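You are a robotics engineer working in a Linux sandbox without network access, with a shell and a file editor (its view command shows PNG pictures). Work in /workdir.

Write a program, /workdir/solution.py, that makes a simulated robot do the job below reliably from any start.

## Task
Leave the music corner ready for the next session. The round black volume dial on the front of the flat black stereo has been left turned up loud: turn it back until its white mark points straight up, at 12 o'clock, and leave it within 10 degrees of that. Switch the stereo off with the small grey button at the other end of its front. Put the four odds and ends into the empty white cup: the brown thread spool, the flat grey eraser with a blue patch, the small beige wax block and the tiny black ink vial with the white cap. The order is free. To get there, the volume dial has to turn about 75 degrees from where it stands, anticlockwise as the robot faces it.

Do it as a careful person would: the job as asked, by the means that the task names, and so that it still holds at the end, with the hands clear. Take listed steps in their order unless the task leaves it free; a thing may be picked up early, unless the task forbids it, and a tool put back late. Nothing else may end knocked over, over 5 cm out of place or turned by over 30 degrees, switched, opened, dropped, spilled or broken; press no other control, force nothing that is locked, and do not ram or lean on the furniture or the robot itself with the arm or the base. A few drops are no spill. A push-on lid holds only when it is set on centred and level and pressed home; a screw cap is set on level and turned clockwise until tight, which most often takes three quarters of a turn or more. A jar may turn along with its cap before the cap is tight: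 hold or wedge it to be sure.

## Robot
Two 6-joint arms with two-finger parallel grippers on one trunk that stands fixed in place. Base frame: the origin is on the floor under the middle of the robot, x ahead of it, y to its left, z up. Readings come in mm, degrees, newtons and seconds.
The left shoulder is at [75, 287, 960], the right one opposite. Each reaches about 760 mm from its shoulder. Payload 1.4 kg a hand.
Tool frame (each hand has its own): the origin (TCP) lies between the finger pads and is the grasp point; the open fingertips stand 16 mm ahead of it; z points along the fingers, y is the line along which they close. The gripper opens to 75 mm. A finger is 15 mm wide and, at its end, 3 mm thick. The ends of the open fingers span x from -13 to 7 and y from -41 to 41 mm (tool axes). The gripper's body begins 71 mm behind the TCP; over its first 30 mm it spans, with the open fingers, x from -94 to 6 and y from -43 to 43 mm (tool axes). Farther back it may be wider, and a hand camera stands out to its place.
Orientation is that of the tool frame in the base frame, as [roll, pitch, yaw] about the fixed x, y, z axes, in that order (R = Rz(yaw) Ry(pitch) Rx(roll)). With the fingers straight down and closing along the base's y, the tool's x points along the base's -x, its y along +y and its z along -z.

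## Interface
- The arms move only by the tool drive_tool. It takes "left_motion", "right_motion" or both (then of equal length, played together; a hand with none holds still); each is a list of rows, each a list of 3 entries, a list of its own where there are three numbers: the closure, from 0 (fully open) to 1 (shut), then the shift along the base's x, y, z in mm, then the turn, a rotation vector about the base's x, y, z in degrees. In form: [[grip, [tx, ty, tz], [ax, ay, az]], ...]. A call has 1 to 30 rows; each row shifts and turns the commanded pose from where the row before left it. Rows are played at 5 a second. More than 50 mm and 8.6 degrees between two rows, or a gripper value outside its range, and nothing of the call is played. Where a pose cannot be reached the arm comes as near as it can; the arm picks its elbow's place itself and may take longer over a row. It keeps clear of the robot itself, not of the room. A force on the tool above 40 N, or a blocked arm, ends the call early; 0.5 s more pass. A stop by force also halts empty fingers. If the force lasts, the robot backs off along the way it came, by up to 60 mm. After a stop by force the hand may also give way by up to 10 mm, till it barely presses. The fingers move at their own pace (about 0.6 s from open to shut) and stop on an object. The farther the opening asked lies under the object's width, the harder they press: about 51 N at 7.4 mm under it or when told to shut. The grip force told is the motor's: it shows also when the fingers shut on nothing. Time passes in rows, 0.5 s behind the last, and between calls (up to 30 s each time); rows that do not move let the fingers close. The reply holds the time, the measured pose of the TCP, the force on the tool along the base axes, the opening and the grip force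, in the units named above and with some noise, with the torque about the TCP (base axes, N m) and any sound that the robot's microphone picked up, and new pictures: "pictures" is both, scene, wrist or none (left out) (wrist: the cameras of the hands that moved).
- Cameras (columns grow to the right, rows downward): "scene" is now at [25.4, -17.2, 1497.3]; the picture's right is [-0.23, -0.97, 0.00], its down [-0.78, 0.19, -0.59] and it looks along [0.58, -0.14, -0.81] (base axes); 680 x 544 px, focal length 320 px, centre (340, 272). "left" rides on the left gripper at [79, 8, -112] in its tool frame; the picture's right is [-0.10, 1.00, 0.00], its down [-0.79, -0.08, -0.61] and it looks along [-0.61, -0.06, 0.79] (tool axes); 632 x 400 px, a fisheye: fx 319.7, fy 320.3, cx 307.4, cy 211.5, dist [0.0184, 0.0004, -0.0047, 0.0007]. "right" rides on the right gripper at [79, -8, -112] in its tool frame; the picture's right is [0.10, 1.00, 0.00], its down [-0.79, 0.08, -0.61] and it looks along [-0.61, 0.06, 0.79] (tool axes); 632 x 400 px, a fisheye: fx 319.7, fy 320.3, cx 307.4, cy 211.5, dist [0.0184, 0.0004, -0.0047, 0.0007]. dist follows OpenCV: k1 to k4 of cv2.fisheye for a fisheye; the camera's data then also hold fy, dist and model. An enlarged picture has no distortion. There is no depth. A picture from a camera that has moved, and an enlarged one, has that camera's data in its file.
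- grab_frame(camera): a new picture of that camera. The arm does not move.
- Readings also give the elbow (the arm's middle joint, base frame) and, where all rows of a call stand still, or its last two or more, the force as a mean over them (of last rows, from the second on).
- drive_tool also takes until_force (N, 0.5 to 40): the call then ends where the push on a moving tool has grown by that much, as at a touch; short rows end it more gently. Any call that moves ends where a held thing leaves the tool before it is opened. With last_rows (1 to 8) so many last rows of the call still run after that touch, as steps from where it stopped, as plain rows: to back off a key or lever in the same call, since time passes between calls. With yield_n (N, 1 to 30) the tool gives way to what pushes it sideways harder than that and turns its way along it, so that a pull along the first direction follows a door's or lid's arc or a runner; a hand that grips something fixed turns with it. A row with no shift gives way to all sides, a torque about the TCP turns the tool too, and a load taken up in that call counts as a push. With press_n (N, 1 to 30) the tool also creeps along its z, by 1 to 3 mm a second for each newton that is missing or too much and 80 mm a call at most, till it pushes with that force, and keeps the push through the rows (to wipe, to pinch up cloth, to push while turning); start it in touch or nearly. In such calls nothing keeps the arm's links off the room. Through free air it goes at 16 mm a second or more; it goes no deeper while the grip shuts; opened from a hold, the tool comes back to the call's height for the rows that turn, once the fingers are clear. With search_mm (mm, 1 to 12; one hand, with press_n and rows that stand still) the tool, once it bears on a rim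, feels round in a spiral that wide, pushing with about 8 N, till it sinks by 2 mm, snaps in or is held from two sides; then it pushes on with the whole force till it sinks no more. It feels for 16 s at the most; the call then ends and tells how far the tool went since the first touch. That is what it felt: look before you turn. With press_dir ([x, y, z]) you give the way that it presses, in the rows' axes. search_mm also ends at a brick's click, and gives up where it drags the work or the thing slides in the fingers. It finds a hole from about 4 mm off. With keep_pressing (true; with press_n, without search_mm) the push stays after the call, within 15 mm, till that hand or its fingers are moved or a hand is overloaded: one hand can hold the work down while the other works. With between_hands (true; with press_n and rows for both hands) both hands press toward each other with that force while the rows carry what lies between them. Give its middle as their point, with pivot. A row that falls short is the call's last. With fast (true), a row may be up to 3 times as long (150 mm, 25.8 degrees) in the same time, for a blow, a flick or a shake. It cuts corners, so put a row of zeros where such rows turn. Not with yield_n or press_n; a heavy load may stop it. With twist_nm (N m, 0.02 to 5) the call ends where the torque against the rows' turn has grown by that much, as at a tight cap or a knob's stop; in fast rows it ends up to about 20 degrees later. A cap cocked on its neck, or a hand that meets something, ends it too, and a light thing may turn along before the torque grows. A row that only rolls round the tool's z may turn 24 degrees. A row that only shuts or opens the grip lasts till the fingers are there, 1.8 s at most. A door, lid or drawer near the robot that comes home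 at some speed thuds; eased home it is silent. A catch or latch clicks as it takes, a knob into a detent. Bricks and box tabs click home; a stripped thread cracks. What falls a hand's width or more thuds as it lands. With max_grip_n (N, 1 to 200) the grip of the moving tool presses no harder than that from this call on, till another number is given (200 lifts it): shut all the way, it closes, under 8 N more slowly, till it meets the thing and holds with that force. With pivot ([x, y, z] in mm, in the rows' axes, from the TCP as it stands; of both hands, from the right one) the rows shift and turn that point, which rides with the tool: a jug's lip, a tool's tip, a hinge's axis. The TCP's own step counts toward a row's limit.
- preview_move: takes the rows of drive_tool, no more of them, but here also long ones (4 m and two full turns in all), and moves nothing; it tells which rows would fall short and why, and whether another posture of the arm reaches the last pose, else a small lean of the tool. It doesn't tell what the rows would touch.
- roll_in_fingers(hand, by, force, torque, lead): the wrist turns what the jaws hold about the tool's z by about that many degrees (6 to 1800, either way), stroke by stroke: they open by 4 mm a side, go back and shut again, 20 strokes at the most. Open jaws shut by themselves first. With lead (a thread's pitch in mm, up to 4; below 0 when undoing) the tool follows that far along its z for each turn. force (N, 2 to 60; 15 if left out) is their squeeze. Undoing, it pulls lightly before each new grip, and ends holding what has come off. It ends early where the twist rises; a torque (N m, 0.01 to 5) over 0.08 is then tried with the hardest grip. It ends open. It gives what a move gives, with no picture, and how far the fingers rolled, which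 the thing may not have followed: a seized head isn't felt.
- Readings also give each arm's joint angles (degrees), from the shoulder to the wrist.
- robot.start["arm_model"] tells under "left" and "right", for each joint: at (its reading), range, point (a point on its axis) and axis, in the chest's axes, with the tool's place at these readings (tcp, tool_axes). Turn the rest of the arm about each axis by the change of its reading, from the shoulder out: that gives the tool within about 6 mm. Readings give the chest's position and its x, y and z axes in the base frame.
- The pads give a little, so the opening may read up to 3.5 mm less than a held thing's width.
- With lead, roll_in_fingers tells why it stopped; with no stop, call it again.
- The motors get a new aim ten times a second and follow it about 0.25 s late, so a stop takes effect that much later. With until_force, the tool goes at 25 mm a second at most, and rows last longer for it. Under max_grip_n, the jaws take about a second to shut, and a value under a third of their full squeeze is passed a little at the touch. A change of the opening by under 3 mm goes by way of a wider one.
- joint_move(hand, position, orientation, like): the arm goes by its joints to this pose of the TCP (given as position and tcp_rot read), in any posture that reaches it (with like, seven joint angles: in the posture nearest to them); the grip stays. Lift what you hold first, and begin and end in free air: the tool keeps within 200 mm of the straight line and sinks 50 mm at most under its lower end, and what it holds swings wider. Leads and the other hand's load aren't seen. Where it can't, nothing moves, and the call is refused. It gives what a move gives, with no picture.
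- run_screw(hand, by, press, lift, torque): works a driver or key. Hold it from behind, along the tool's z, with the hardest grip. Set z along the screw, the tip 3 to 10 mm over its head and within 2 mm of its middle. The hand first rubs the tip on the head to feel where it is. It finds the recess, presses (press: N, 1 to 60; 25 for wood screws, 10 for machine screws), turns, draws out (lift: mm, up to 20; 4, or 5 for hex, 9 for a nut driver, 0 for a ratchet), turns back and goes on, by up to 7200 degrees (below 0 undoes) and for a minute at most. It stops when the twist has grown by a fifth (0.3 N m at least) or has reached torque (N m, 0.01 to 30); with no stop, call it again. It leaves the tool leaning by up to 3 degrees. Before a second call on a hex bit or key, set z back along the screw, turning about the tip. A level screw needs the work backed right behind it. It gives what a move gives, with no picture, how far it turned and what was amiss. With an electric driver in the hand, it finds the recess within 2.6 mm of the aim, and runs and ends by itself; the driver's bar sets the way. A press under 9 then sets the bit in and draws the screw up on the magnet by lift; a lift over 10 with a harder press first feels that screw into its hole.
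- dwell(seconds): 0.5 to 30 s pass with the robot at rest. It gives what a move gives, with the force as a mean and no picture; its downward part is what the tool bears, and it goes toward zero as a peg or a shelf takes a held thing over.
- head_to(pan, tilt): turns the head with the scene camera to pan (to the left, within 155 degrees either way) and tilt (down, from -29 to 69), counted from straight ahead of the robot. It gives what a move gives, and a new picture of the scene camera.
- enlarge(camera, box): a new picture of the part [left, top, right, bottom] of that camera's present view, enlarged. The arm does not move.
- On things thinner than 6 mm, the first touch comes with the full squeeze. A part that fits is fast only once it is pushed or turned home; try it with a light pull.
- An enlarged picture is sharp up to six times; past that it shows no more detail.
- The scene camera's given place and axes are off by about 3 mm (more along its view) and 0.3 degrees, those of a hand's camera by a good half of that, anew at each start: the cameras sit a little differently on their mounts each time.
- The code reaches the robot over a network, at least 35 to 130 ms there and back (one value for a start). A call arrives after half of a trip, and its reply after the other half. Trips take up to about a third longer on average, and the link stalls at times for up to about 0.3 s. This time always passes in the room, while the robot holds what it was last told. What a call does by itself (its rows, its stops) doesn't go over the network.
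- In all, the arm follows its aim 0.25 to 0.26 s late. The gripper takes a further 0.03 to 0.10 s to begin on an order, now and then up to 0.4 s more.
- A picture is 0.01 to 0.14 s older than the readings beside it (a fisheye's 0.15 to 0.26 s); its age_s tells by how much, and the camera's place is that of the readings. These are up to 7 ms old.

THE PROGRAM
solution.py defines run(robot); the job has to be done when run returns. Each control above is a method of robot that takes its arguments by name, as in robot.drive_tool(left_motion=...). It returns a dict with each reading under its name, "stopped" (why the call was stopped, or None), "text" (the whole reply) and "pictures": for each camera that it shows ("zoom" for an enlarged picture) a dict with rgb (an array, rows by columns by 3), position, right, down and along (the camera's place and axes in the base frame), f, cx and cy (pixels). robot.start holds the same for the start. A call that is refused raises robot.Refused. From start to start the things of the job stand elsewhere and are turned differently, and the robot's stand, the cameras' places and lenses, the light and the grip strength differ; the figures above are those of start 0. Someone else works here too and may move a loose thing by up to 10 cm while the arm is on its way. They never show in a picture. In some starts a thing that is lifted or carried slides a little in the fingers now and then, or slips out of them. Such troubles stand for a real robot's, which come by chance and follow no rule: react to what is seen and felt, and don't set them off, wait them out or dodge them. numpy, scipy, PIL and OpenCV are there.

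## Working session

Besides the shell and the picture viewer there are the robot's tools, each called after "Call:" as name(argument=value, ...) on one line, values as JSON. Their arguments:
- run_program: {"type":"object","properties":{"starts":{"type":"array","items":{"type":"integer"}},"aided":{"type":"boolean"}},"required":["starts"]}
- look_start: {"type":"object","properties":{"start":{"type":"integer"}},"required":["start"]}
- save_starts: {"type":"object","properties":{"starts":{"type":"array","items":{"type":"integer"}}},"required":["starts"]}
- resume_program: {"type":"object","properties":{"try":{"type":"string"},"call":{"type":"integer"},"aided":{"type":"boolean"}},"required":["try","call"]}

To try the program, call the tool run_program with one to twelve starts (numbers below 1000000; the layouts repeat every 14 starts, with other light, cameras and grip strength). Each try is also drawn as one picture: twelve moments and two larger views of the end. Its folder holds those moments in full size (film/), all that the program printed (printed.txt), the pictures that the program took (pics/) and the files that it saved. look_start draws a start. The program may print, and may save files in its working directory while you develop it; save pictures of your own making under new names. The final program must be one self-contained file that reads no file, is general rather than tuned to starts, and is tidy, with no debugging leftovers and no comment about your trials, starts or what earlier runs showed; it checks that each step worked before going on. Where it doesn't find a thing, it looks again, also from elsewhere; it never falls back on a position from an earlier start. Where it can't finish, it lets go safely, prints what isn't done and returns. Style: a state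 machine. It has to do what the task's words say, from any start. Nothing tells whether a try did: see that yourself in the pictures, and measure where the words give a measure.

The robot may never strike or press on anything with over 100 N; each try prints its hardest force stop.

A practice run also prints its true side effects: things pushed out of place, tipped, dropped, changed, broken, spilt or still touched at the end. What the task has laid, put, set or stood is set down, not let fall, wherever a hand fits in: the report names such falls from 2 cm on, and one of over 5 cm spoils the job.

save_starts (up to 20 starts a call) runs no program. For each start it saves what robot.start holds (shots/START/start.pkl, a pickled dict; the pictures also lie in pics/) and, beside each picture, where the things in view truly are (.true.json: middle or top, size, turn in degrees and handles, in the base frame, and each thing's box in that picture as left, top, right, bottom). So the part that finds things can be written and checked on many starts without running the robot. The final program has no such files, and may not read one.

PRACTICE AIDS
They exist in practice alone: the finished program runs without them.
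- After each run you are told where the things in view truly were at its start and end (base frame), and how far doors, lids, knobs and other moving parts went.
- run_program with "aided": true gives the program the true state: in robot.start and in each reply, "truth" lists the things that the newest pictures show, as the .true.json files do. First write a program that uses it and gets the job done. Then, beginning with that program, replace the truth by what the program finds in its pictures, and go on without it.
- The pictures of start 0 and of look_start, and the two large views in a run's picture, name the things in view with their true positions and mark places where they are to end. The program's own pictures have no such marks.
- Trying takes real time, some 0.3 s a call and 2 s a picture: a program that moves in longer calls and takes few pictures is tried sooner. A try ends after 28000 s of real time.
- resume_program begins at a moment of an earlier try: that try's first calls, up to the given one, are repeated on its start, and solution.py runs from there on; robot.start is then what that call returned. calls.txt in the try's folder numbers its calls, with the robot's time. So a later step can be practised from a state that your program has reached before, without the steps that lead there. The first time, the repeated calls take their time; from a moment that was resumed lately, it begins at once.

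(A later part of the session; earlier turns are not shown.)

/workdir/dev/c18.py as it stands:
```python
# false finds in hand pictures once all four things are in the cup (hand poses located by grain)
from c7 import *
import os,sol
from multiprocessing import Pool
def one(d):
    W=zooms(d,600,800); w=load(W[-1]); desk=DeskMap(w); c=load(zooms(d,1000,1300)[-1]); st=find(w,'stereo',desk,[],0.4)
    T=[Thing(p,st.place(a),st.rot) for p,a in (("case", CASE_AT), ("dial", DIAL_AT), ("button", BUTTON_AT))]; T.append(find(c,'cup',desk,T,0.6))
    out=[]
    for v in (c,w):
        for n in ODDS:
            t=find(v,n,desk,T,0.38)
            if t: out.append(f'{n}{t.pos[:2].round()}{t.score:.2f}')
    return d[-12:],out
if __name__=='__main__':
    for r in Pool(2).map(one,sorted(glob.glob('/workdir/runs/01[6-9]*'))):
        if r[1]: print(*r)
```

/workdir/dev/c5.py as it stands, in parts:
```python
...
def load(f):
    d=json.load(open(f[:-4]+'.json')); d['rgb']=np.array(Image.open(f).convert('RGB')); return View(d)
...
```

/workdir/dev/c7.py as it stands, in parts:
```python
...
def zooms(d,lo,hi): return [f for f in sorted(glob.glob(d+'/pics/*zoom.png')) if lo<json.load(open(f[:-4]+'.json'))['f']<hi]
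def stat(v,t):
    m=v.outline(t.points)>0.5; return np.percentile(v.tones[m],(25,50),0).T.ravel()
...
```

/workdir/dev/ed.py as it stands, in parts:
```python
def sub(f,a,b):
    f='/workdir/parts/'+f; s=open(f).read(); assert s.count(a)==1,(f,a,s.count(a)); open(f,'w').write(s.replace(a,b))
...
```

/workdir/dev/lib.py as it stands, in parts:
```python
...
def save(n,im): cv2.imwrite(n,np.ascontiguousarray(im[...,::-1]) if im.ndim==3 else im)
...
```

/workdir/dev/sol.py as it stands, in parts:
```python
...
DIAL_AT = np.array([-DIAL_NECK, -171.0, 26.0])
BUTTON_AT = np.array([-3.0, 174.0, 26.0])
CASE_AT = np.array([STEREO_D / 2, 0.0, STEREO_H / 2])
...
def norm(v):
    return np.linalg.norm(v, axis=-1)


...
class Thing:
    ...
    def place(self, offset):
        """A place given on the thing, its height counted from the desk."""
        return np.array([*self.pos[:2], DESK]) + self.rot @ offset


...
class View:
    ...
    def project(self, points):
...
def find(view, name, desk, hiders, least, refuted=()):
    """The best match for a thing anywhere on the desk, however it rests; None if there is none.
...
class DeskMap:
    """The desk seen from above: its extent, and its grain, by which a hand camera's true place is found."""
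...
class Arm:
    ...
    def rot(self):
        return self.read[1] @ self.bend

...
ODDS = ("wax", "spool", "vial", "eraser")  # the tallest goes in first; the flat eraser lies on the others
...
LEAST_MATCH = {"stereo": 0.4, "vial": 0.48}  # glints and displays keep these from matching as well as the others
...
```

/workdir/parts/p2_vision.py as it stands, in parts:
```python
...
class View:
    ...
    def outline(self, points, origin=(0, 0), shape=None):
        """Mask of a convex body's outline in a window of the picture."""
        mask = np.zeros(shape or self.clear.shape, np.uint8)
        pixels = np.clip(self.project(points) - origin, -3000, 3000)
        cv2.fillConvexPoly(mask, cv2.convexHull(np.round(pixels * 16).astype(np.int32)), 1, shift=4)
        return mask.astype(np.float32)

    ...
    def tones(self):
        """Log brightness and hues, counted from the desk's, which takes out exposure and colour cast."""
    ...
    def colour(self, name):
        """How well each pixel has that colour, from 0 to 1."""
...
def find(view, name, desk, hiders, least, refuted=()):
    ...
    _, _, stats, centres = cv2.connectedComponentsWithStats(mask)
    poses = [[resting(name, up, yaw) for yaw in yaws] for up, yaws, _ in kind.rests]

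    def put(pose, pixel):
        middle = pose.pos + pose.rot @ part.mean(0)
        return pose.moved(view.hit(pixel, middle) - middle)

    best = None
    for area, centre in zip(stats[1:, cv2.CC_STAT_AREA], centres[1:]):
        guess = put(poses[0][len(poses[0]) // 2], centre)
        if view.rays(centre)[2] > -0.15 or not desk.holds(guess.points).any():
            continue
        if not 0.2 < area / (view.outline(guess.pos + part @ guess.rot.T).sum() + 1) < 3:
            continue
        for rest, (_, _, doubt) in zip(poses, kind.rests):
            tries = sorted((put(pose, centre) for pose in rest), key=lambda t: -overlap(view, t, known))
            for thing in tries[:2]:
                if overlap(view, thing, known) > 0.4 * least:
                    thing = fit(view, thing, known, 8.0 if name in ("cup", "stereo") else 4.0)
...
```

```bash
cd /workdir; cat parts/p6_job.py; cat dev/c7.py dev/mk.sh dev/build.sh dev/sm.sh dev/tail.py
```

```text
# ---------------------------------------------------------------- the job

ODDS = ("wax", "spool", "vial", "eraser")  # the tallest goes in first; the flat eraser lies on the others
STEPS = {**{name: f"the {name} is not in the cup" for name in ODDS},
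         "dial": "the dial's mark is not at 12 o'clock", "button": "the stereo is not switched off"}
PLANNERS = {"dial": (plan_pinch, ["right"]), "button": (plan_press, ["left"]),
            **{name: (plan_pick, ["right", "left"]) for name in ODDS}}
PARK = {side: (np.array([240.0, -350.0 * sign, 970.0]), facing(-15 * sign, 5)) for side, sign in MIRROR.items()}
LOOKOUTS = (("right", 25), ("right", -5), ("right", 50), ("left", -20), ("left", -45))  # hand and azimuth
LEAST_MATCH = {"stereo": 0.4, "vial": 0.48}  # glints and displays keep these from matching as well as the others
GRIP_N = 20.0
GOOD_GAP, FAIR_GAP = 10.0, 6.0  # between the hand and what it is not to touch
SHIFTS = (16.0, 27.0, 38.0, 60.0, 85.0)  # how far from its place the cup may go when it is in the way
NEAR_HOME = 43.0  # from farther off it is put back at the end
DEEP_ENOUGH = 16.0  # a thing is let go only when it reaches this far into the cup
DIAL_TOLERANCE, BACKLASH = 4.0, 0.5
MOST_TRIES = 8


def gap_of(pose):
    return pose.gap if pose else 0.0


class Job:
    """The state machine: each state is a method that returns the next one."""

    def __init__(self, robot):
        self.robot = robot
        self.arms = {side: Arm(robot, side) for side in MIRROR}
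        self.scene = self.wide = self.desk = None
        self.things = {}   # what stands on the desk, by name
        self.missed = {}   # where a hand's camera looked for a thing in vain
        self.refuted = defaultdict(list)  # where the fingers shut on a thing in vain
        self.spots = {}    # what is in the cup: its place there, its radius and its height
        self.blocked = []  # the same for places in the cup where the present load met something
        self.cup_home = self.cup_left = None  # the cup's own place, and where the robot last left it
        self.angle = None  # of the dial's mark
        self.done, self.tries, self.put_off = set(), Counter(), Counter()
        self.step = self.arm = self.pose = self.origin = self.shift = None

    # Looking.

    def park(self):
        for side, arm in self.arms.items():
            if norm(arm.pos - PARK[side][0]) > 30:
                arm.travel(*PARK[side])
                if norm(arm.aim[0] - arm.read[0]) > 14:
                    arm.aim = arm.read

    def zoom(self, point, focal):
        """An enlarged view from the head, with this focal length."""
        half = np.array(self.scene.clear.shape[::-1]) / 2
        reach = half * self.scene.focal[0] / focal
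        middle = np.clip(self.scene.project(point), reach, 2 * half - reach)
        box = [int(round(edge)) for edge in (*(middle - reach), *(middle + reach))]
        return View(self.robot.enlarge(camera="scene", box=box)["pictures"]["zoom"])

    def others(self, *names):
        return [thing for name, thing in self.things.items() if name not in ("stereo", *names)]

    def seek(self, name, *views):
        """Notes where the first of these views that shows the thing has it. False if none does."""
        least = LEAST_MATCH.get(name, 0.6) + (0.12 if name in self.done else 0)
        finds = (find(view, name, self.desk, self.others(name), least, self.refuted[name]) for view in views)
        thing = next(filter(None, finds), None)
        if thing is None:
            return False
        self.things[name] = thing
        self.done.discard(name)
        self.spots.pop(name, None)
        if name == "stereo":
            for part, at in (("case", CASE_AT), ("dial", DIAL_AT), ("button", BUTTON_AT)):
                self.things[part] = Thing(part, thing.place(at), thing.rot)
        if name == "cup":
            if self.cup_left is None or norm(thing.pos - self.cup_left) > 25:  # someone else has put it there
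                self.cup_home = thing.pos
            self.cup_left = thing.pos
        return True

    def close_up(self, name):
        """Takes a control's place from an enlarged view, and gives that view."""
        view = self.zoom(self.things[name].pos, 1900)
        found = find_control(view, self.things[name])
        if found.score > 0.25:
            self.things[name] = found
        return view

    def read_stereo(self):
        """Notes from the head whether the dial and the button are done."""
        self.angle = mark_angle(self.close_up("dial"), self.things["dial"])
        if self.angle is not None:
            tolerance = DIAL_TOLERANCE + (2 if "dial" in self.done else 0)
            (self.done.add if abs(self.angle) < tolerance else self.done.discard)("dial")
        (self.done.discard if displays_lit(self.wide, self.things["stereo"]) else self.done.add)("button")

    def far_control(self):
        """Where the head sees the control at the stereo's other end, which the working arm doesn't hide."""
        guess = self.things["button" if self.step == "dial" else "dial"]
        return find_control(self.zoom(guess.pos, 1900), guess).pos

    def look(self):
        return self.arm.look(self.desk, self.others())

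    def sight(self, name):
        """The thing as the hand's camera has it. None if it seems moved, unless the head saw it there again."""
        view, located = self.look()
        thing = self.things[name]
        nearer = [other for other in self.others(name) if norm(other.pos - view.pos) < norm(thing.pos - view.pos)]
        known = visible(view, nearer) * self.desk.backdrop(view)
        if in_sight(view, thing, known) < 0.45:
            return thing
        seen = fit(view, thing, known)
        if seen.score < 0.5 or norm(seen.pos - thing.pos) > (9 if located else 16):
            before, self.missed[name] = self.missed.get(name, np.inf), thing.pos
            return thing if norm(before - thing.pos) < 5 else None
        return seen.moved((thing.pos - seen.pos) / 2) if located else seen

    def come_over(self, name, height, hanging=TIP):
        """Brings the TCP to this height over its planned pose at a thing. False if the thing has been moved."""
        arm, pose = self.arm, self.pose
        offset = pose.pos - self.things[name].pos
        seen = arm.travel(vantage(arm, pose, hanging), pose.rot) and self.sight(name)
        if not seen:
            return False
        hover = (seen.pos + offset) * (1, 1, 0) + height * Z
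        seen = arm.go(lifted(hover, pose.rot, hanging), pose.rot) and arm.go(hover, pose.rot) and self.sight(name)
        if not seen:
            return False
        self.things[name], pose.pos = seen, seen.pos + offset
        arm.settle(pose.pos * (1, 1, 0) + (height - 3) * Z, (1.8, 1.8, 8))
        return True

    def open_over(self, name):
        self.arm.open_to(self.pose.opening)
        return self.come_over(name, self.things[name].points[:, 2].max() + TIP + 10)

    def holding(self):
        return self.arm.opening > self.origin.width - 6

    # States that look and decide.

    def survey(self):
        """With both arms out of the way, sees where everything is and what is done."""
        self.park()
        self.scene = View(self.robot.head_to(pan=-7, tilt=52)["pictures"]["scene"])
        self.wide = self.zoom((580, -70, DESK), 700)
        self.things, self.desk, middle = {}, DeskMap(self.wide), (570, -150, DESK)
        if self.seek("stereo", self.wide):
            self.read_stereo()
            middle = self.things["stereo"].place((-140, -200, 0))
        close = self.zoom(middle, 1150)
        for name in ("cup", *ODDS):
            self.seek(name, close, self.wide)
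        for view in (self.wide, close):
            self.desk.learn(view, self.others())
        return self.choose

    def choose(self):
        left = [step for step in STEPS if step not in self.done and self.tries[step] < MOST_TRIES]
        if not left:
            return self.return_cup
        self.step = min(left, key=self.put_off.__getitem__)
        self.tries[self.step] += 1
        return self.search

    def search(self):
        """Looks with the hands' cameras, from above the desk, for whatever the step needs and is missing."""
        needed = ("stereo", "cup", self.step) if self.step in ODDS else ("stereo",)
        in_cup = False
        for side, azimuth in LOOKOUTS:
            missing = [name for name in needed if name not in self.things]
            if not missing:
                break
            self.arm = self.arms[side]
            self.arm.travel(SHOULDER[side] + spin(Z, azimuth) @ (430, 0, -10), facing(azimuth, 10))
            view, _ = self.look()
            for name in missing:
                self.seek(name, view)
            if self.step in missing and "cup" in self.things:
                in_cup = in_cup or shows_in_cup(view, self.things["cup"], self.step)
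            self.park()
            if "stereo" in missing and "stereo" in self.things:
                self.read_stereo()
        if self.step in self.done:
            return self.choose
        if all(name in self.things for name in needed):
            return self.plan
        if in_cup and self.step not in self.things:
            self.done.add(self.step)
        return self.postpone

    def postpone(self):
        """Lets the other steps go first: they may clear the view or the way."""
        self.put_off[self.step] += 1
        self.tries[self.step] += 1
        return self.survey

    def plan(self):
        """Chooses the hand and its pose for the step; where the cup is in the way, has it shifted first."""
        if self.step == "button":
            self.close_up("button")
        planner, sides = PLANNERS[self.step]
        self.pose = None
        for side in sides:
            pose_among = partial(planner, self.arms[side], self.things[self.step])
            pose = pose_among(self.others(self.step))
            if gap_of(pose) < GOOD_GAP and "cup" in self.things:
                self.shift = self.best_shift(pose_among, max(gap_of(pose) + 3, FAIR_GAP))
                if self.shift is not None:
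                    return self.shift_cup
            if gap_of(pose) > gap_of(self.pose):
                self.pose, self.arm = pose, self.arms[side]
            if gap_of(self.pose) >= FAIR_GAP:
                break
        if self.pose is None or (self.pose.gap < FAIR_GAP and not self.put_off[self.step]):
            return self.postpone
        return {"dial": self.reach_dial, "button": self.press}.get(self.step, self.approach)

    # Making room.

    def shift_hold(self, shift):
        """The pose and the arm by which the cup can be shifted so, or None."""
        for arm in self.arms.values():
            pose = plan_shift(arm, self.things["cup"], shift, self.others("cup"))
            if pose:
                return pose, arm
        return None

    def free_way(self, shift):
        """Whether the cup can go so far without meeting anything, and then stands well on the bare desk."""
        way = [self.things["cup"].moved(shift * part) for part in (0.4, 0.7, 1.0)]
        return (self.desk.holds(way[-1].pos + rings((CUP_R + 10, 0)), bare=True).all()
                and all(at.distance(thing.points).min() > 10 for at in way for thing in self.others("cup")))

    def best_shift(self, pose_among, least):
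        """A small shift of the cup that widens the step's gap beyond least, or None."""
        cup, rest, best = self.things["cup"], self.others("cup", self.step), None
        for distance in SHIFTS:
            if least > (FAIR_GAP if distance > NEAR_HOME else GOOD_GAP + 3):
                break
            for shift in self.cup_home - cup.pos + spin(Z, range(0, 360, 30)) @ (distance, 0, 0):
                if norm(shift) > 8 and self.free_way(shift):
                    gap = gap_of(pose_among([cup.moved(shift), *rest]))
                    if gap > least and self.shift_hold(shift):
                        best, least = shift, gap
        return best

    def return_cup(self):
        """At the end, brings the cup back near its place if it had to go far."""
        self.tries["cup"] += 1
        if "cup" not in self.things or self.tries["cup"] > MOST_TRIES:
            return self.finish
        back = self.cup_home - self.things["cup"].pos
        if norm(back) > NEAR_HOME:
            for short in (10, 20, 30):
                self.shift = back - short * unit(back)
                if self.free_way(self.shift) and self.shift_hold(self.shift):
                    return self.shift_cup
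            print("The cup could not be put back.")
        return self.finish

    def shift_cup(self):
        pose, arm = self.pose, self.arm = self.shift_hold(self.shift)
        if not self.open_over("cup"):
            return self.withdraw
        arm.advance(pose.pos, -Z, 12, 14)
        arm.open_to(0, max_grip_n=GRIP_N)
        if 1 < arm.opening < 12:
            start = arm.pos
            if arm.nudge(14 * Z) and arm.nudge(self.shift):
                arm.advance(start + self.shift - 2 * Z, -Z, 5, 6)
            self.cup_left = self.cup_left + (arm.pos - start) * (1, 1, 0)
        arm.open_to(pose.opening)
        return self.withdraw

    # States that put a thing into the cup.

    def approach(self):
        return self.grip if self.open_over(self.step) else self.withdraw

    def grip(self):
        arm, pose = self.arm, self.pose
        arm.advance(pose.pos, -Z, 12, 14)
        arm.open_to(0, max_grip_n=GRIP_N)
        if not any(-7 < arm.opening - width < 6 for width in self.things[self.step].kind.size):
            self.refuted[self.step].append(self.things[self.step].pos)
            arm.open_to(pose.opening)
            return self.withdraw
        arm.load = held(self.things.pop(self.step), arm.pos, arm.rot, arm.opening)
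        self.origin, self.blocked = Pose(arm.pos, arm.rot, pose.opening, width=arm.opening), []
        arm.rise(HANGING)
        return self.carry if self.holding() else self.withdraw

    def carry(self):
        arm, taken = self.arm, [*self.spots.values(), *self.blocked]
        pose = self.pose = plan_place(arm, self.origin.width, self.things["cup"], taken, self.others("cup"))
        if pose is None:
            return self.put_back
        hanging = -(arm.load.points @ pose.rot.T)[:, 2].min()
        arrived = self.come_over("cup", DESK + CUP_H + 12 + hanging, HANGING)
        if not self.holding():
            return self.withdraw
        return self.release if arrived else self.refind_cup

    def release(self):
        arm = self.arm
        arm.advance(self.pose.pos, -Z, 8, 11)
        if not self.holding():
            return self.withdraw
        points = carried(arm.load.points, arm.pos, arm.rot)
        spot, lowest = (points.mean(0) - self.things["cup"].pos) * (1, 1, 0), points[:, 2].min()
        if lowest > DESK + CUP_H - DEEP_ENOUGH / 2 ** len(self.blocked):
            self.blocked.append((spot, 0, lowest - DESK - CUP_FLOOR))
            return self.refind_cup
        arm.open_to(self.pose.opening)
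        self.done.add(self.step)
        self.spots[self.step] = spot, arm.load.kind.size[0] / 2 + 1, np.ptp(points[:, 2])
        return self.withdraw

    def refind_cup(self):
        """The cup has been moved or touched: finds it again from the head, the load still in the hand."""
        self.tries[self.step] += 1
        self.arm.rise(HANGING)
        self.park()
        if not self.holding():
            return self.withdraw
        if self.tries[self.step] > MOST_TRIES or not self.seek("cup", self.zoom(self.things["cup"].pos, 1150)):
            return self.put_back
        return self.carry

    def put_back(self):
        arm, origin = self.arm, self.origin
        arm.rise(HANGING)
        arm.travel(lifted(origin.pos, origin.rot, HANGING), origin.rot)
        self.look()
        arm.go(origin.pos + 30 * Z, origin.rot)
        arm.advance(origin.pos, -Z, 8, 11)
        arm.open_to(origin.opening)
        return self.withdraw

    def withdraw(self):
        self.arm.load = None
        self.arm.rise()
        return self.survey

    # States that work the stereo.

    def come_before(self, way, run_up):
        """Brings the fingers to the start of the last part of the way.

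        False if the stereo has been moved meanwhile, or the fingers' true place isn't known."""
        arm, pose = self.arm, self.pose
        ready, before = pose.pos - run_up * way, self.far_control()
        arm.open_to(pose.opening, max_grip_n=GRIP_N)
        if not arm.travel(lifted(ready, pose.rot), pose.rot) or norm(self.far_control() - before) > 5:
            return False
        located = self.look()[1]
        if not arm.go(ready + 15 * Z, pose.rot) or not (self.look()[1] or located):
            return False
        arm.go(ready, pose.rot)
        arm.settle(ready, (3, 3, 4))
        return True

    def strokes(self):
        count = int(abs(self.angle) / STROKE) + 1
        return [self.angle / count + np.sign(self.angle) * BACKLASH] * count

    def reach_dial(self):
        if self.angle is None:
            return self.postpone
        pose, dial = self.pose, self.things["dial"]
        start = spin(dial.rot[:, 0], self.strokes()[0] / 2)
        pose.pos, pose.rot = dial.pos + start @ (pose.pos - dial.pos), start @ pose.rot
        return self.turn_dial if self.come_before(way_in(pose.rot, dial), RUN_UP) else self.withdraw

    def turn_dial(self):
        arm, pose, dial = self.arm, self.pose, self.things["dial"]
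        axis = dial.rot[:, 0]
        arm.advance(pose.pos, way_in(pose.rot, dial), 7, 10)
        for count, stroke in enumerate(self.strokes()):
            if count:
                arm.open_to(pose.opening)
                arm.swing(dial.pos, stroke * axis)
                arm.settle(pose.pos, (3, 3, 3), tries=3)
            arm.open_to(0, max_grip_n=GRIP_N)
            if not -8 < arm.opening - pose.width < 4 or not arm.swing(dial.pos, -stroke * axis):
                break
        arm.open_to(pose.opening)
        arm.nudge(8 * Z - RUN_UP * way_in(arm.rot, dial))
        return self.withdraw

    def press(self):
        inward = self.things["button"].rot[:, 0]
        if self.come_before(inward, 20):
            self.arm.advance(self.pose.pos + 12 * inward, inward, 3, 9)
            self.arm.nudge(20 * Z - 25 * inward)
        return self.withdraw

    # States that end.

    def recover(self):
        """After a refused call: sets down what is held and looks anew, unless that keeps happening."""
        self.tries["refused"] += 1
        if self.tries["refused"] > MOST_TRIES:
            return self.finish
        for arm in self.arms.values():
            arm.aim = arm.read
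        if self.arm is None:
            return self.survey
        return self.put_back if self.arm.load else self.withdraw

    def finish(self):
        left = [text for step, text in STEPS.items() if step not in self.done]
        print("Not done: " + "; ".join(left) + "." if left else "The music corner is ready.")


def run(robot):
    job = Job(robot)
    state = job.survey
    while state:
        try:
            state = state()
        except robot.Refused as refusal:
            print("Refused:", refusal)
            state = job.recover
from c5 import *
import glob
def zooms(d,lo,hi): return [f for f in sorted(glob.glob(d+'/pics/*zoom.png')) if lo<json.load(open(f[:-4]+'.json'))['f']<hi]
def stat(v,t):
    m=v.outline(t.points)>0.5; return np.percentile(v.tones[m],(25,50),0).T.ravel()
if __name__=='__main__':
  ims=[]
  for d in sorted(glob.glob('/workdir/runs/01[2-5]*')):
    W=zooms(d,600,800); line=d[-12:]
    for k,f in enumerate((W[0],W[-1])):
        v=load(f); st=find(v,'stereo',least=0.4); case=Thing('case',st.place((130,0,36)),st.rot); cup=find(v,'cup',[case],0.6)
        strip=grid([0],np.arange(-190,100),np.arange(48,68)); L=v.sample(v.rgb.max(-1),(st.place(np.zeros(3))+strip@st.rot.T)[None])
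        line+=f' | lit {(L>200).mean():.3f} p97 {np.percentile(L,97):.0f}'
        for n in (ODDS if k else ['eraser']):
            t=find(v,n,[case]+([cup] if cup else []),0.4)
            if t:
                line+=f' {n[:2]}{t.pos[:2].astype(int)}{t.score:.2f}'+(str(stat(v,t)[1::2]) if n=='eraser' else '')
                if n=='eraser': c=v.project(t.pos).astype(int); ims.append(cv2.resize(cv2.getRectSubPix(v.rgb,(70,70),(float(c[0]),float(c[1]))),None,fx=2,fy=2))
    print(line)
  while len(ims)%9: ims.append(ims[0]*0)
  Image.fromarray(np.vstack([np.hstack(ims[i:i+9]) for i in range(0,len(ims),9)]).astype(np.uint8)).save('o.png')
#!/bin/sh
cd /workdir; sh dev/build.sh; cat dev/sol.py dev/tail.py > solution.py
#!/bin/sh
cat /workdir/parts/p*.py > /workdir/dev/sol.py
#!/bin/sh
# one line per event worth a look
for d in "$@"; do echo "-- $d: $(grep -c '^  #' $d/log.txt) moves; $(grep '^==' $d/log.txt | awk '{print $2":"substr($3,1,2)}' | grep -v '^search\|^withdraw\|^grip\|^carry\|^turn' | sed 's/approach/a/;s/release/r/;s/reach_dial/d/;s/shift_cup/SH/;s/press/p/' | tr '\n' ' ')"
grep "GONE\|THERE.*False\|LOOK False\|SWUNG False\|LYING" $d/log.txt | tr -s ' ' | cut -c1-200 | uniq | head -${N:-8}
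grep "^  #" $d/log.txt | grep -v "F\[[^]]*\] *$" | grep -v "heard: click" | tr -s ' ' | cut -c1-170 | head -${N:-8}
grep "^TRUTH" $d/log.txt | tail -1 | tr -s ' ' | cut -c1-200
done


import sys; sys.path.insert(0,'/workdir/dev')
from harness import Rec, instrument
_run=run
def run(robot):
    robot=Rec(robot); instrument(globals(),robot)
    try: _run(robot)
    finally: robot.close()
```

```bash
cd /workdir; sh dev/build.sh; cd dev; cat c5.py | head -30; cat > c19.py <<'E'
from c7 import *
import sol
d='/workdir/runs/016_start121'
W=zooms(d,600,800); w=load(W[-1]); desk=DeskMap(w); c=load(zooms(d,1000,1300)[-1]); st=find(w,'stereo',desk,[],0.4)
T=[Thing(p,st.place(a),st.rot) for p,a in (("case", CASE_AT), ("dial", DIAL_AT), ("button", BUTTON_AT))]; T.append(find(c,'cup',desk,T,0.6))
ims=[]
for v in (c,w):
    im=v.rgb.astype(np.uint8).copy()
    for n in ODDS:
        t=find(v,n,desk,T,0.38)
        if t:
            print(n,t.pos,t.rot.round(2),t.score,stat(v,t))
            cv2.polylines(im,[cv2.convexHull(v.project(t.points).astype(np.int32))],True,(255,0,0),1)
    ims.append(im)
Image.fromarray(np.hstack(ims)).save('o.png')
E
python3 c19.py
```

```text
import sys,json; sys.path.insert(0,'/workdir/dev')
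from sol import *
from PIL import Image
np.set_printoptions(precision=2,suppress=True,linewidth=200)
def load(f):
    d=json.load(open(f[:-4]+'.json')); d['rgb']=np.array(Image.open(f).convert('RGB')); return View(d)
if __name__=='__main__':
    v=load('/workdir/runs/014_start3/pics/087_left.png')
    for p in [(295,50),(295,25),(285,15),(305,15),(295,5),(330,30),(265,20),(300,75)]: print(p,v.rgb[p[1],p[0]],v.tones[p[1],p[0]],v.colour('brown')[p[1],p[0]],v.colour('desk')[p[1],p[0]])
eraser [ 453.83 -383.29  766.  ] [[ 0.63 -0.77  0.  ]
 [ 0.77  0.63  0.  ]
 [ 0.    0.    1.  ]] 0.760508120059967 [ 1.23  1.23 -0.44 -0.44  0.14  0.14]
spool [ 472.86 -481.73  773.  ] [[ 0.   -0.93 -0.37]
 [ 0.    0.37 -0.93]
 [ 1.    0.    0.  ]] 0.4652638053894043 [ 0.12  0.2   0.15  0.24 -0.21 -0.17]
```

View /workdir/dev/o.png

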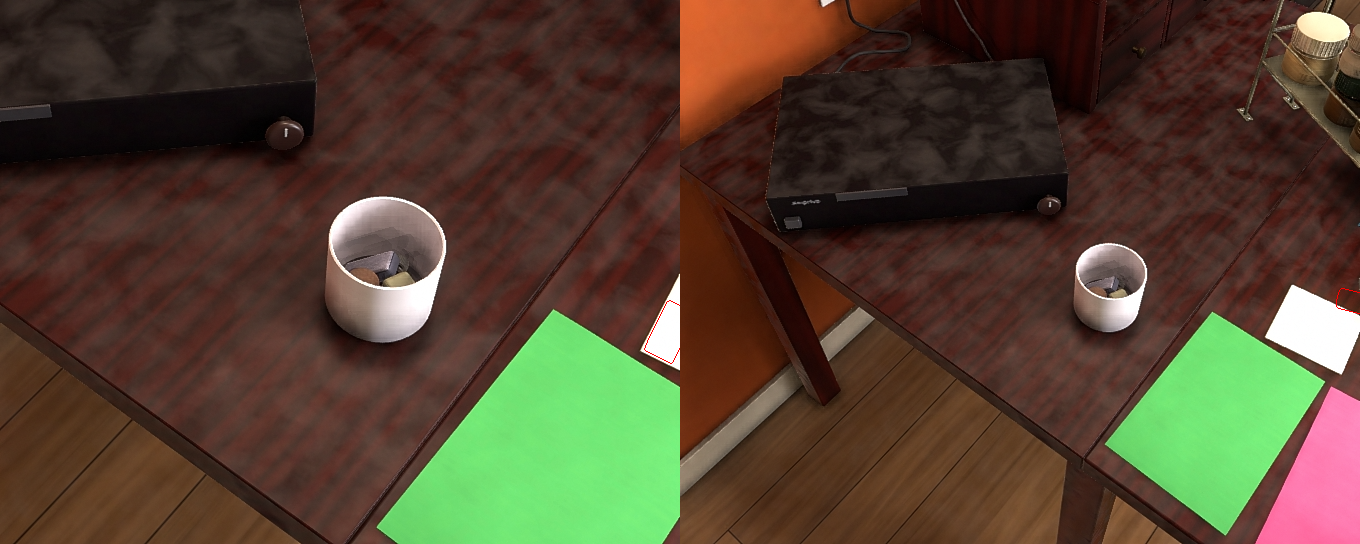

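```bash
cd /workdir/dev; cat ed.py; ls ../shots | wc -l; ls ../runs | wc -l; sed -n 1,40p c17.py
```

```text
def sub(f,a,b):
    f='/workdir/parts/'+f; s=open(f).read(); assert s.count(a)==1,(f,a,s.count(a)); open(f,'w').write(s.replace(a,b))
def between(f,a,b,new):
    f='/workdir/parts/'+f; s=open(f).read(); assert s.count(a)==1,(a,s.count(a)); i=s.index(a); j=s.index(b,i); open(f,'w').write(s[:i]+new+s[j:])
20
68
from c16 import *
ims=[]; items=[]
for s in S:
    if s[1]=='gone': continue
    c=load(s[4]); best=None
    for up,yaws,_ in KINDS['vial'].rests[:1] if s[1]=='up' else KINDS['vial'].rests[1:2]:
        for y in yaws:
            p=resting('vial',up,y); t=fit(c,p.moved(s[2]*(1,1,0)),c.clear)
            if best is None or t.score>best.score: best=t
    items.append((best.score,s,c,best))
items.sort(key=lambda i:i[0])
for sc,s,c,t in items[:10]:
    m=tuple(c.project(t.pos)); cut=lambda im:cv2.resize(cv2.getRectSubPix(im,(64,64),m),None,fx=2.5,fy=2.5)
    a=cut(255*(c.rgb/255)**0.6).astype(np.uint8); b=(np.dstack([cut(c.colour('cap')),cut(c.colour('black'))*0.6,cut(c.colour('black'))])*255).astype(np.uint8)
    for _,pts in t.kind.parts:
        cv2.polylines(b,[cv2.convexHull(((c.project(t.pos+pts@t.rot.T)-m+32)*2.5).astype(np.int32))],True,(255,255,0),1)
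    cv2.putText(a,f'{sc:.2f}',(2,14),0,0.5,(255,255,0),1); ims.append(np.vstack([a,b]))
Image.fromarray(np.hstack(ims)).save('o.png')
```

```bash
cd /workdir/dev; python3 - <<'E'
from ed import *
sub('p2_vision.py','''    for area, centre in zip(stats[1:, cv2.CC_STAT_AREA], centres[1:]):
        guess = put(poses[0][len(poses[0]) // 2], centre)
''','''    for (left, top, width, height, area), centre in zip(stats[1:], centres[1:]):
        if name != "stereo" and min(left, top, mask.shape[1] - left - width, mask.shape[0] - top - height) == 0:
            continue  # what the picture's edge cuts off may be part of something larger
        guess = put(poses[0][len(poses[0]) // 2], centre)
''')
E
sh build.sh; ls ../runs/017_start133 ../runs/017_start133/pics | head -40; head -c 1500 ../runs/017_start133/log.txt; cat harness.py; time python3 c18.py
```

```text
../runs/017_start133:
calls.pkl
calls.txt
film
film.png
log.txt
pics
printed.txt
solution.py

../runs/017_start133/pics:
000_left.json
000_left.png
000_right.json
000_right.png
000_scene.json
000_scene.png
003_scene.json
003_scene.png
004_zoom.json
004_zoom.png
005_zoom.json
005_zoom.png
006_zoom.json
006_zoom.png
011_right.json
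011_right.png
016_right.json
016_right.png
027_right.json
027_right.png
031_zoom.json
031_zoom.png
035_right.json
035_right.png
040_right.json
040_right.png
050_right.json
050_right.png
055_scene.json
  #1 r n7 g0.00 d[ -43.2 -175.9  -53.1] -> [ 241.1 -350.4  970.9] w75.0 G0.1 F[4.  0.6 2.7] 
  #2 l n5 g0.00 d[-66.   49.6 -52.9] -> [240.  349.9 971. ] w75.0 G0.0 F[ 2.3 -0.3  1.8] 
SURVEY stereo[702.  15.]0.64 dial[ 692. -151.]0.50 cup[ 540. -137.]0.85 wax[ 479. -212.]0.92 spool[556. -27.]0.89 vial[ 500. -267.]0.63 eraser[ 701. -247.]0.83 angle 72.3 []
TRUTH cup(T[ 549 -139  796]) wax(T[ 488 -213  783]) spool(T[566 -28 778]) vial(T[ 509 -268  777]) eraser(T[ 712 -249  766]) dial(T[ 706 -153  786] now 75.0)
== search wax call 6
PLAN wax approach right [ 474.3 -210.5  802. ] [-18.  32.   0.] gap 15 open 50 
== approach wax call 6
  #7 r n2 g0.33 d[0. 0. 0.] -> [ 240.8 -350.6  970.7] w50.0 G0.0 F[1.3 0.6 0.8] 
  #8 r n8 g0.33 d[203.9 149.4 -97. ] -> [ 440.3 -201.8  873.4] w50.0 G0.2 F[-5.5 -2.8 -0.3] 
LOOK True [ 1.8 -2.1 -2.2] [-7.8  0.6  2. ]
THERE wax True 0.94 [0.2 0. ]  (T[ 488 -213  783])
  #11 r n2 g0.33 d[ 38.2 -10.6  -2. ] -> [ 481.6 -210.9  873.8] w50.0 G0.1 F[-1.2  0.6  0.8] 
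  #12 r n2 g0.33 d[  0.   0. -40.] -> [ 484.  -209.9  836.8] w50.0 G0.1 F[0.4 0.8 2.6] 
LOOK True [ 1.7 -2.1 -2.3] [-8.5  2.8  1.1]
THERE wax True 0.94 [0. 0.]  (T[ 488 -213  783])
  #15 r n1 g0.33 d[-1.1 -2.5 -5.9] -> [ 482.9 -213.2  830.5] w50.0 G0.2 F[-0.5  0.1  2.7] 
SETTLED [0.1 0.1 1.6]
== grip wax call 15
  #16 r n2 g0.33 d[ -0.1  -0.1 -12. ] -> [ 483.1 -212.8  819.4] w50.0 G0.0 F[0.  0.7 0.9] 
  #17 r n2 g0.33 d[ -0.2  -0.4 -12. ] -> [ 483.1 -213.1  807. ] w50.0 G0.0 F[0.1 0.2 3.5] 
  ## dev only: records calls
import sys, pickle, time
import numpy as np
np.set_printoptions(precision=1,suppress=True,linewidth=220)
class Rec:
    def __init__(s,robot):
        s._r=robot; s.start=robot.start; s.Refused=robot.Refused; s.n=0; s.calls=[]; s.truth={}; s.f=open('log.txt','w')
        s._t(robot.start)
    def _t(s,r):
        for t in r.get('truth') or []: s.truth[t['name']]=t
    def log(s,*a): print(*a,file=s.f,flush=True)
    def __getattr__(s,name):
        def call(**k):
            r=getattr(s._r,name)(**k); s.n+=1; s._t(r)
            q={a:b for a,b in r.items() if a!='pictures'}; s.calls.append((name,k,q))
            extra=[l for l in r.get('text','').split('\n') if (':' not in l or 'heard' in l or 'reach' in l)]
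            for h in ('left','right'):
                if h+'_motion' in k:
                    rows=k[h+'_motion']
                    s.log(f"  #{s.n} {h[0]} n{len(rows)} g{rows[-1][0]:.2f} d{np.sum([x[1] for x in rows],0)} -> {np.array(r[h+'_position'])} w{r[h+'_opening']} G{r[h+'_grasp_force']} F{np.array(r[h+'_ft_force'])}",r['stopped'] or '',*extra)
            return r
        return call
    def close(s): pickle.dump(s.calls,open('calls.pkl','wb')); s.f.close()
NM={'cup':'mixing cup','wax':'wax block','spool':'thread spool','vial':'ink vial','eraser':'eraser','dial':'volume dial','button':'stereo power button'}
def peek(s,side,name):
    if not s.truth: return ''
    s.truth.pop(NM[name],None); s.grab_frame(camera=side)
    return ' '.join(f"{n}{np.array(t['centre'])} t{t.get('tilt')} {t.get('foot_top_z')} {t.get('now','')}" for n in (name,'cup') for t in [s.truth.get(NM[n])] if t)
Rec.peek=peek
_orig={}
def instrument(G,robot):
    log=robot.log; Job,Arm=G['Job'],G['Arm']; rotvec=G['rotvec']
    def wrap(owner,name,after,before=None):
        get=(lambda:owner[name]) if isinstance(owner,dict) else (lambda:getattr(owner,name))
        f=_orig.setdefault((id(owner),name),get())
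        def g(*a,**k):
            b=before(*a,**k) if before else None
            r=f(*a,**k); after(r,b,*a,**k); return r
        g.__name__=name
        if isinstance(owner,dict): owner[name]=g
        else: setattr(owner,name,g)
    def ang(R): return np.array([G['heading'](np.cross(R[:,1],[0,0,1])),np.degrees(np.arccos(-R[2,2])),np.degrees(np.arcsin(R[2,1]))]).round()
    def tr(n):
        t=robot.truth.get(NM.get(n)); return '' if not t else f"(T{np.array(t['centre']).astype(int)}"+(f" t{t['tilt']}" if t.get('tilt') else '')+(f" now {t['now']}" if 'now' in t else '')+')'
    def sv(r,b,j):
        log('SURVEY',*[f'{n}{t.pos[:2].round()}{t.score:.2f}'+('' if t.upright else 'LYING') for n,t in j.things.items() if n not in('case','button')],'angle',j.angle and round(j.angle,1),sorted(j.done))
        if robot.truth: log('TRUTH',*[n+tr(n) for n in NM if n!='button'])
    wrap(Job,'survey',sv)
    wrap(Arm,'look',lambda r,b,a,*x:log('LOOK',r[1],rotvec(a.bend),a.offset))
    last={}
    wrap(G,'fit',lambda r,b,*a,**k:last.update(fit=r))
    wrap(Job,'sight',lambda r,b,j,n:log('THERE',n,'hidden' if 'fit' not in last else '%s %.2f %s'%(r is not None and r is not j.things[n],last['fit'].score,(last['fit'].pos-b)[:2]),'GONE' if r is None else '',tr(n)),lambda j,n:(last.clear(),j.things[n].pos.copy())[1])
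    wrap(Job,'plan',lambda r,b,j:log('PLAN',j.step,r.__name__,r.__name__!='shift_cup' and j.pose and f'{j.arm.side} {j.pose.pos} {ang(j.pose.rot)} gap {j.pose.gap:.0f} open {j.pose.opening:.0f}',j.shift if r.__name__=='shift_cup' else ''))
    for n in ('plan_place',):
        wrap(G,n,lambda r,b,a,*x,n=n:log('PLAN',n,a.side,r and f'{r.pos} {ang(r.rot)} gap {r.gap:.0f} open {r.opening:.0f}'+(f" above {G['carried'](a.load.points,r.pos,r.rot)[:,2].min()-764:.0f}" if n=='plan_place' else '')))
    wrap(Arm,'advance',lambda r,b,a,pos,*x:log('ADVANCED miss',a.pos-pos,'lag',a.read[0]-a.aim[0],robot.peek(a.side,robot.job.step) if a.load else ''))
    wrap(Arm,'settle',lambda r,b,a,pos,*x,**k:log('SETTLED',a.pos-pos))
    wrap(Arm,'swing',lambda r,b,a,*x:log('SWUNG',r,'off',a.pos-robot.job.pose.pos,'rot',rotvec(a.rot@robot.job.pose.rot.T),'w',a.opening,robot.peek(a.side,'dial').split(' cup')[0].split()[-1:]))
    wrap(Job,'__init__',lambda r,b,j,*x:setattr(robot,'job',j))
    for n in 'postpone shift_cup approach grip carry release refind_cup put_back withdraw reach_dial turn_dial press recover finish search'.split():
        wrap(Job,n,lambda *a:None,lambda j,n=n:log('==',n,j.step,'call',robot.n))
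    wrap(Job,'far_control',lambda r,b,j:log('FAR',r))
016_start113 ['wax[442.   6.]0.86', 'spool[527.   9.]0.91', 'vial[ 470. -231.]0.78', 'eraser[ 636. -200.]0.86', 'wax[442.   5.]0.91', 'spool[528.   9.]0.90', 'vial[ 471. -231.]0.75', 'eraser[ 635. -201.]0.90']
018_start153 ['vial[ 488. -246.]0.64', 'vial[ 488. -246.]0.66']
019_start158 ['wax[ 448. -146.]0.88', 'vial[ 441. -190.]0.46', 'wax[ 448. -146.]0.87', 'vial[ 441. -190.]0.40']
019_start162 ['vial[ 807. -540.]0.38']
real	0m20.094s
user	0m34.657s
sys	0m2.790s
```

```bash
cd /workdir/dev; cat > c20.py <<'E'
# first survey of each run against the truth, with the present code
from c7 import *
import re
from multiprocessing import Pool
def one(d):
    try:
        T=[l for l in open(d+'/log.txt') if l.startswith('TRUTH')][0]
    except Exception: return d[-12:],'no truth'
    tr={n:np.array(p.split(),float) for n,p in re.findall(r'(\w+)\(T\[([^\]]*)\]',T)}
    W=zooms(d,600,800); C=zooms(d,1000,1300)
    if not W or not C: return d[-12:],'no views'
    w=load(W[0]); c=load(C[0]); desk=DeskMap(w); st=find(w,'stereo',desk,[],0.4)
    T=[Thing(p,st.place(a),st.rot) for p,a in (("case", CASE_AT), ("dial", DIAL_AT), ("button", BUTTON_AT))]
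    out=''
    for n in ('cup',*ODDS):
        t=None
        for k,v in enumerate((c,w)):
            t=find(v,n,desk,T,LEAST_MATCH.get(n,0.6))
            if t: break
        if t is None: out+=f' {n}:NONE'; continue
        T.append(t); e=norm((t.pos-tr[n])[:2]) if n in tr else -1
        out+=f' {n[:2]}{"cw"[k]}{t.score:.2f}/{e:.0f}'+('' if t.upright else 'LYING')
        if n=='eraser':
            m=v.outline(t.points)>0.5; m=cv2.erode(m.astype(np.uint8),np.ones((5,5),np.uint8))>0
            out+=f' sp{np.ptp(np.percentile(v.tones[m,0],(15,85))):.2f} b{np.median(v.tones[m,2]):.2f} min{np.median(v.rgb[m].min(-1)):.0f}'
    return d[-12:],out
if __name__=='__main__':
    for r in Pool(2).map(one,sorted(glob.glob('/workdir/runs/01[5-9]*'))): print(*r)
E
time python3 c20.py
```

```text
015_start101  cuc0.89/7 wac0.93/6 spc0.83/8 vic0.78/7 erc0.81/9 sp0.59 b0.17 min183
015_start102  cuc0.83/2 wac0.80/0 spc0.76/3 vic0.85/2 erc0.84/4 sp0.42 b0.20 min168
015_start103  cuc0.86/8 wac0.80/8 spc0.88/8 vic0.76/7 erc0.87/8 sp0.97 b0.19 min186
015_start104  cuc0.90/6 wac0.90/7 spc0.92/5 vic0.82/8 erc0.87/7 sp1.02 b0.19 min181
015_start106  cuc0.86/1 wac0.82/1 spc0.76/4 vic0.75/0 erc0.93/1 sp0.75 b0.21 min168
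015_start107  cuc0.87/7 wac0.87/5 spc0.90/6 vic0.78/6 erc0.86/9 sp0.60 b0.18 min149
015_start108  cuc0.89/4 wac0.92/2 spc0.86/5 vic0.85/3 erc0.93/4 sp0.87 b0.20 min148
015_start110  cuc0.87/1 wac0.84/1 spc0.87/2 vic0.79/1 erc0.85/3 sp0.68 b0.20 min187
016_start106  cuc0.86/2 wac0.81/1 spc0.76/4 vic0.78/0 erc0.94/2 sp0.74 b0.21 min169
016_start112  cuc0.75/8 wac0.68/6 spc0.64/6 vic0.88/8 erc0.92/7 sp0.52 b0.22 min165
016_start113  cuc0.85/4 wac0.87/3 spc0.91/3 vic0.76/5 erc0.87/6 sp0.92 b0.19 min172
016_start115  cuc0.90/5 wac0.86/3 spc0.91/5 vic0.80/5 erc0.77/5 sp0.76 b0.19 min167
016_start118  cuc0.87/0 wac0.81/1 spc0.87/2 vic0.79/0 erc0.93/1 sp0.85 b0.20 min179
016_start121  cuc0.88/5 wac0.80/3 spc0.85/4 vic0.80/3 erc0.88/4 sp0.65 b0.20 min177
016_start123  cuc0.88/4 wac0.95/4 spc0.91/3 vic0.78/4 erc0.84/3 sp0.60 b0.19 min159
016_start125  cuc0.87/9 wac0.90/8 spc0.90/7 vic0.83/8 erc0.74/9 sp0.66 b0.16 min201
017_start113  cuc0.84/3 wac0.87/4 spc0.92/3 vic0.78/5 erc0.87/6 sp0.93 b0.19 min172
017_start127  cuc0.84/4 wac0.86/3 spc0.90/5 vic0.78/5 erc0.85/7 sp1.07 b0.18 min153
017_start128  cuc0.87/12 wac0.87/11 spc0.91/13 vic0.78/12 erc0.79/13 sp0.70 b0.17 min183
017_start130  cuc0.82/4 wac0.92/3 spc0.88/4 vic0.75/4 erc0.93/4 sp0.31 b0.19 min159
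017_start131  cuc0.90/0 wac0.88/1 spc0.90/2 vic0.81/1 erc0.89/1 sp0.74 b0.19 min169
017_start133  cuc0.85/9 wac0.92/9 spc0.89/10 vic0.74/9 erc0.83/11 sp0.53 b0.19 min179
017_start136  cuc0.86/5 wac0.91/4 spc0.88/3 vic0.81/5 erc0.84/9 sp1.22 b0.19 min165
017_start138  cuc0.81/5 wac0.94/4 spc0.92/4 vic0.82/5 erc0.81/7 sp0.59 b0.17 min166
018_start142  cuc0.88/3 wac0.75/4 spc0.90/4 vic0.80/3 erc0.76/2 sp0.70 b0.19 min180
018_start145  cuc0.89/6 wac0.85/8 spc0.90/7 vic0.73/8 erc0.86/9 sp0.78 b0.19 min194
018_start147  cuc0.83/4 wac0.92/5 spc0.90/4 vic0.76/5 erc0.86/6 sp0.54 b0.19 min162
018_start150  cuc0.88/1 wac0.91/1 spc0.89/1 vic0.80/2 erc0.79/2 sp0.95 b0.18 min178
018_start151  cuc0.87/1 wac0.94/0 spc0.89/2 vic0.74/2 erc0.82/3 sp0.69 b0.18 min180
018_start153  cuc0.84/5 wac0.86/4 spc0.90/3 vic0.81/6 erc0.80/7 sp0.68 b0.18 min190
019_start153  cuc0.83/5 wac0.86/4 spc0.89/3 vic0.81/6 erc0.81/7 sp0.70 b0.17 min191
019_start154  cuc0.75/3 wac0.88/3 spc0.90/2 vic0.82/3 erc0.90/4 sp0.83 b0.20 min149
019_start155  cuc0.85/8 wac0.93/7 spc0.87/8 vic0.77/8 erc0.93/9 sp0.57 b0.19 min163
019_start157  cuc0.93/5 wac0.89/8 spc0.91/6 vic0.81/6 erc0.79/9 sp0.61 b0.18 min198
019_start158  cuc0.81/2 wac0.88/2 spc0.88/2 vic0.81/2 erc0.94/1 sp0.30 b0.19 min169
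019_start160  cuc0.88/1 wac0.96/2 spc0.90/3 vic0.80/2 erc0.94/1 sp0.73 b0.19 min167
019_start162  cuc0.89/3 wac0.88/3 spc0.86/4 vic0.81/2 erc0.91/2 sp0.96 b0.19 min150
019_start163  cuc0.80/8 wac0.84/7 spc0.91/7 vic0.79/7 erc0.83/10 sp0.77 b0.18 min157
real	0m29.634s
user	0m53.779s
sys	0m3.062s
```

```bash
cd /workdir/dev; cat > c21.py <<'E'
from c7 import *
import sys
ims=[]
for d in sys.argv[1:]:
    W=zooms(d,600,800); w=load(W[0]); desk=DeskMap(w); c=load(zooms(d,1000,1300)[0]); st=find(w,'stereo',desk,[],0.4)
    T=[Thing(p,st.place(a),st.rot) for p,a in (("case", CASE_AT), ("dial", DIAL_AT), ("button", BUTTON_AT))]
    for n in ('cup',*ODDS):
        t=find(c,n,desk,T,0.4); T.append(t); m=c.outline(t.points)>0.5
        print(n,round(t.score,2),np.percentile(c.tones[m],(10,50,90),0).T.ravel())
    col=np.dstack([c.colour('brown'),c.colour('beige'),c.colour('white')])*255
    ims.append(np.hstack([c.rgb,col]).astype(np.uint8))
Image.fromarray(np.vstack(ims)).save('o.png')
E
python3 c21.py ../runs/016_start112
```

```text
cup 0.75 [ 0.14  0.68  1.37 -0.43 -0.34 -0.22 -0.03  0.13  0.17]
wax 0.68 [-0.02  0.66  1.13 -0.46 -0.35 -0.21 -0.24 -0.14 -0.01]
spool 0.64 [-0.23  0.71  0.86 -0.22 -0.11  0.05 -0.27 -0.13 -0.03]
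vial 0.88 [-1.22  0.21  1.35 -0.51 -0.38 -0.2   0.03  0.07  0.17]
eraser 0.92 [ 0.01  0.8   1.12 -0.49 -0.4  -0.28  0.17  0.22  0.48]
```

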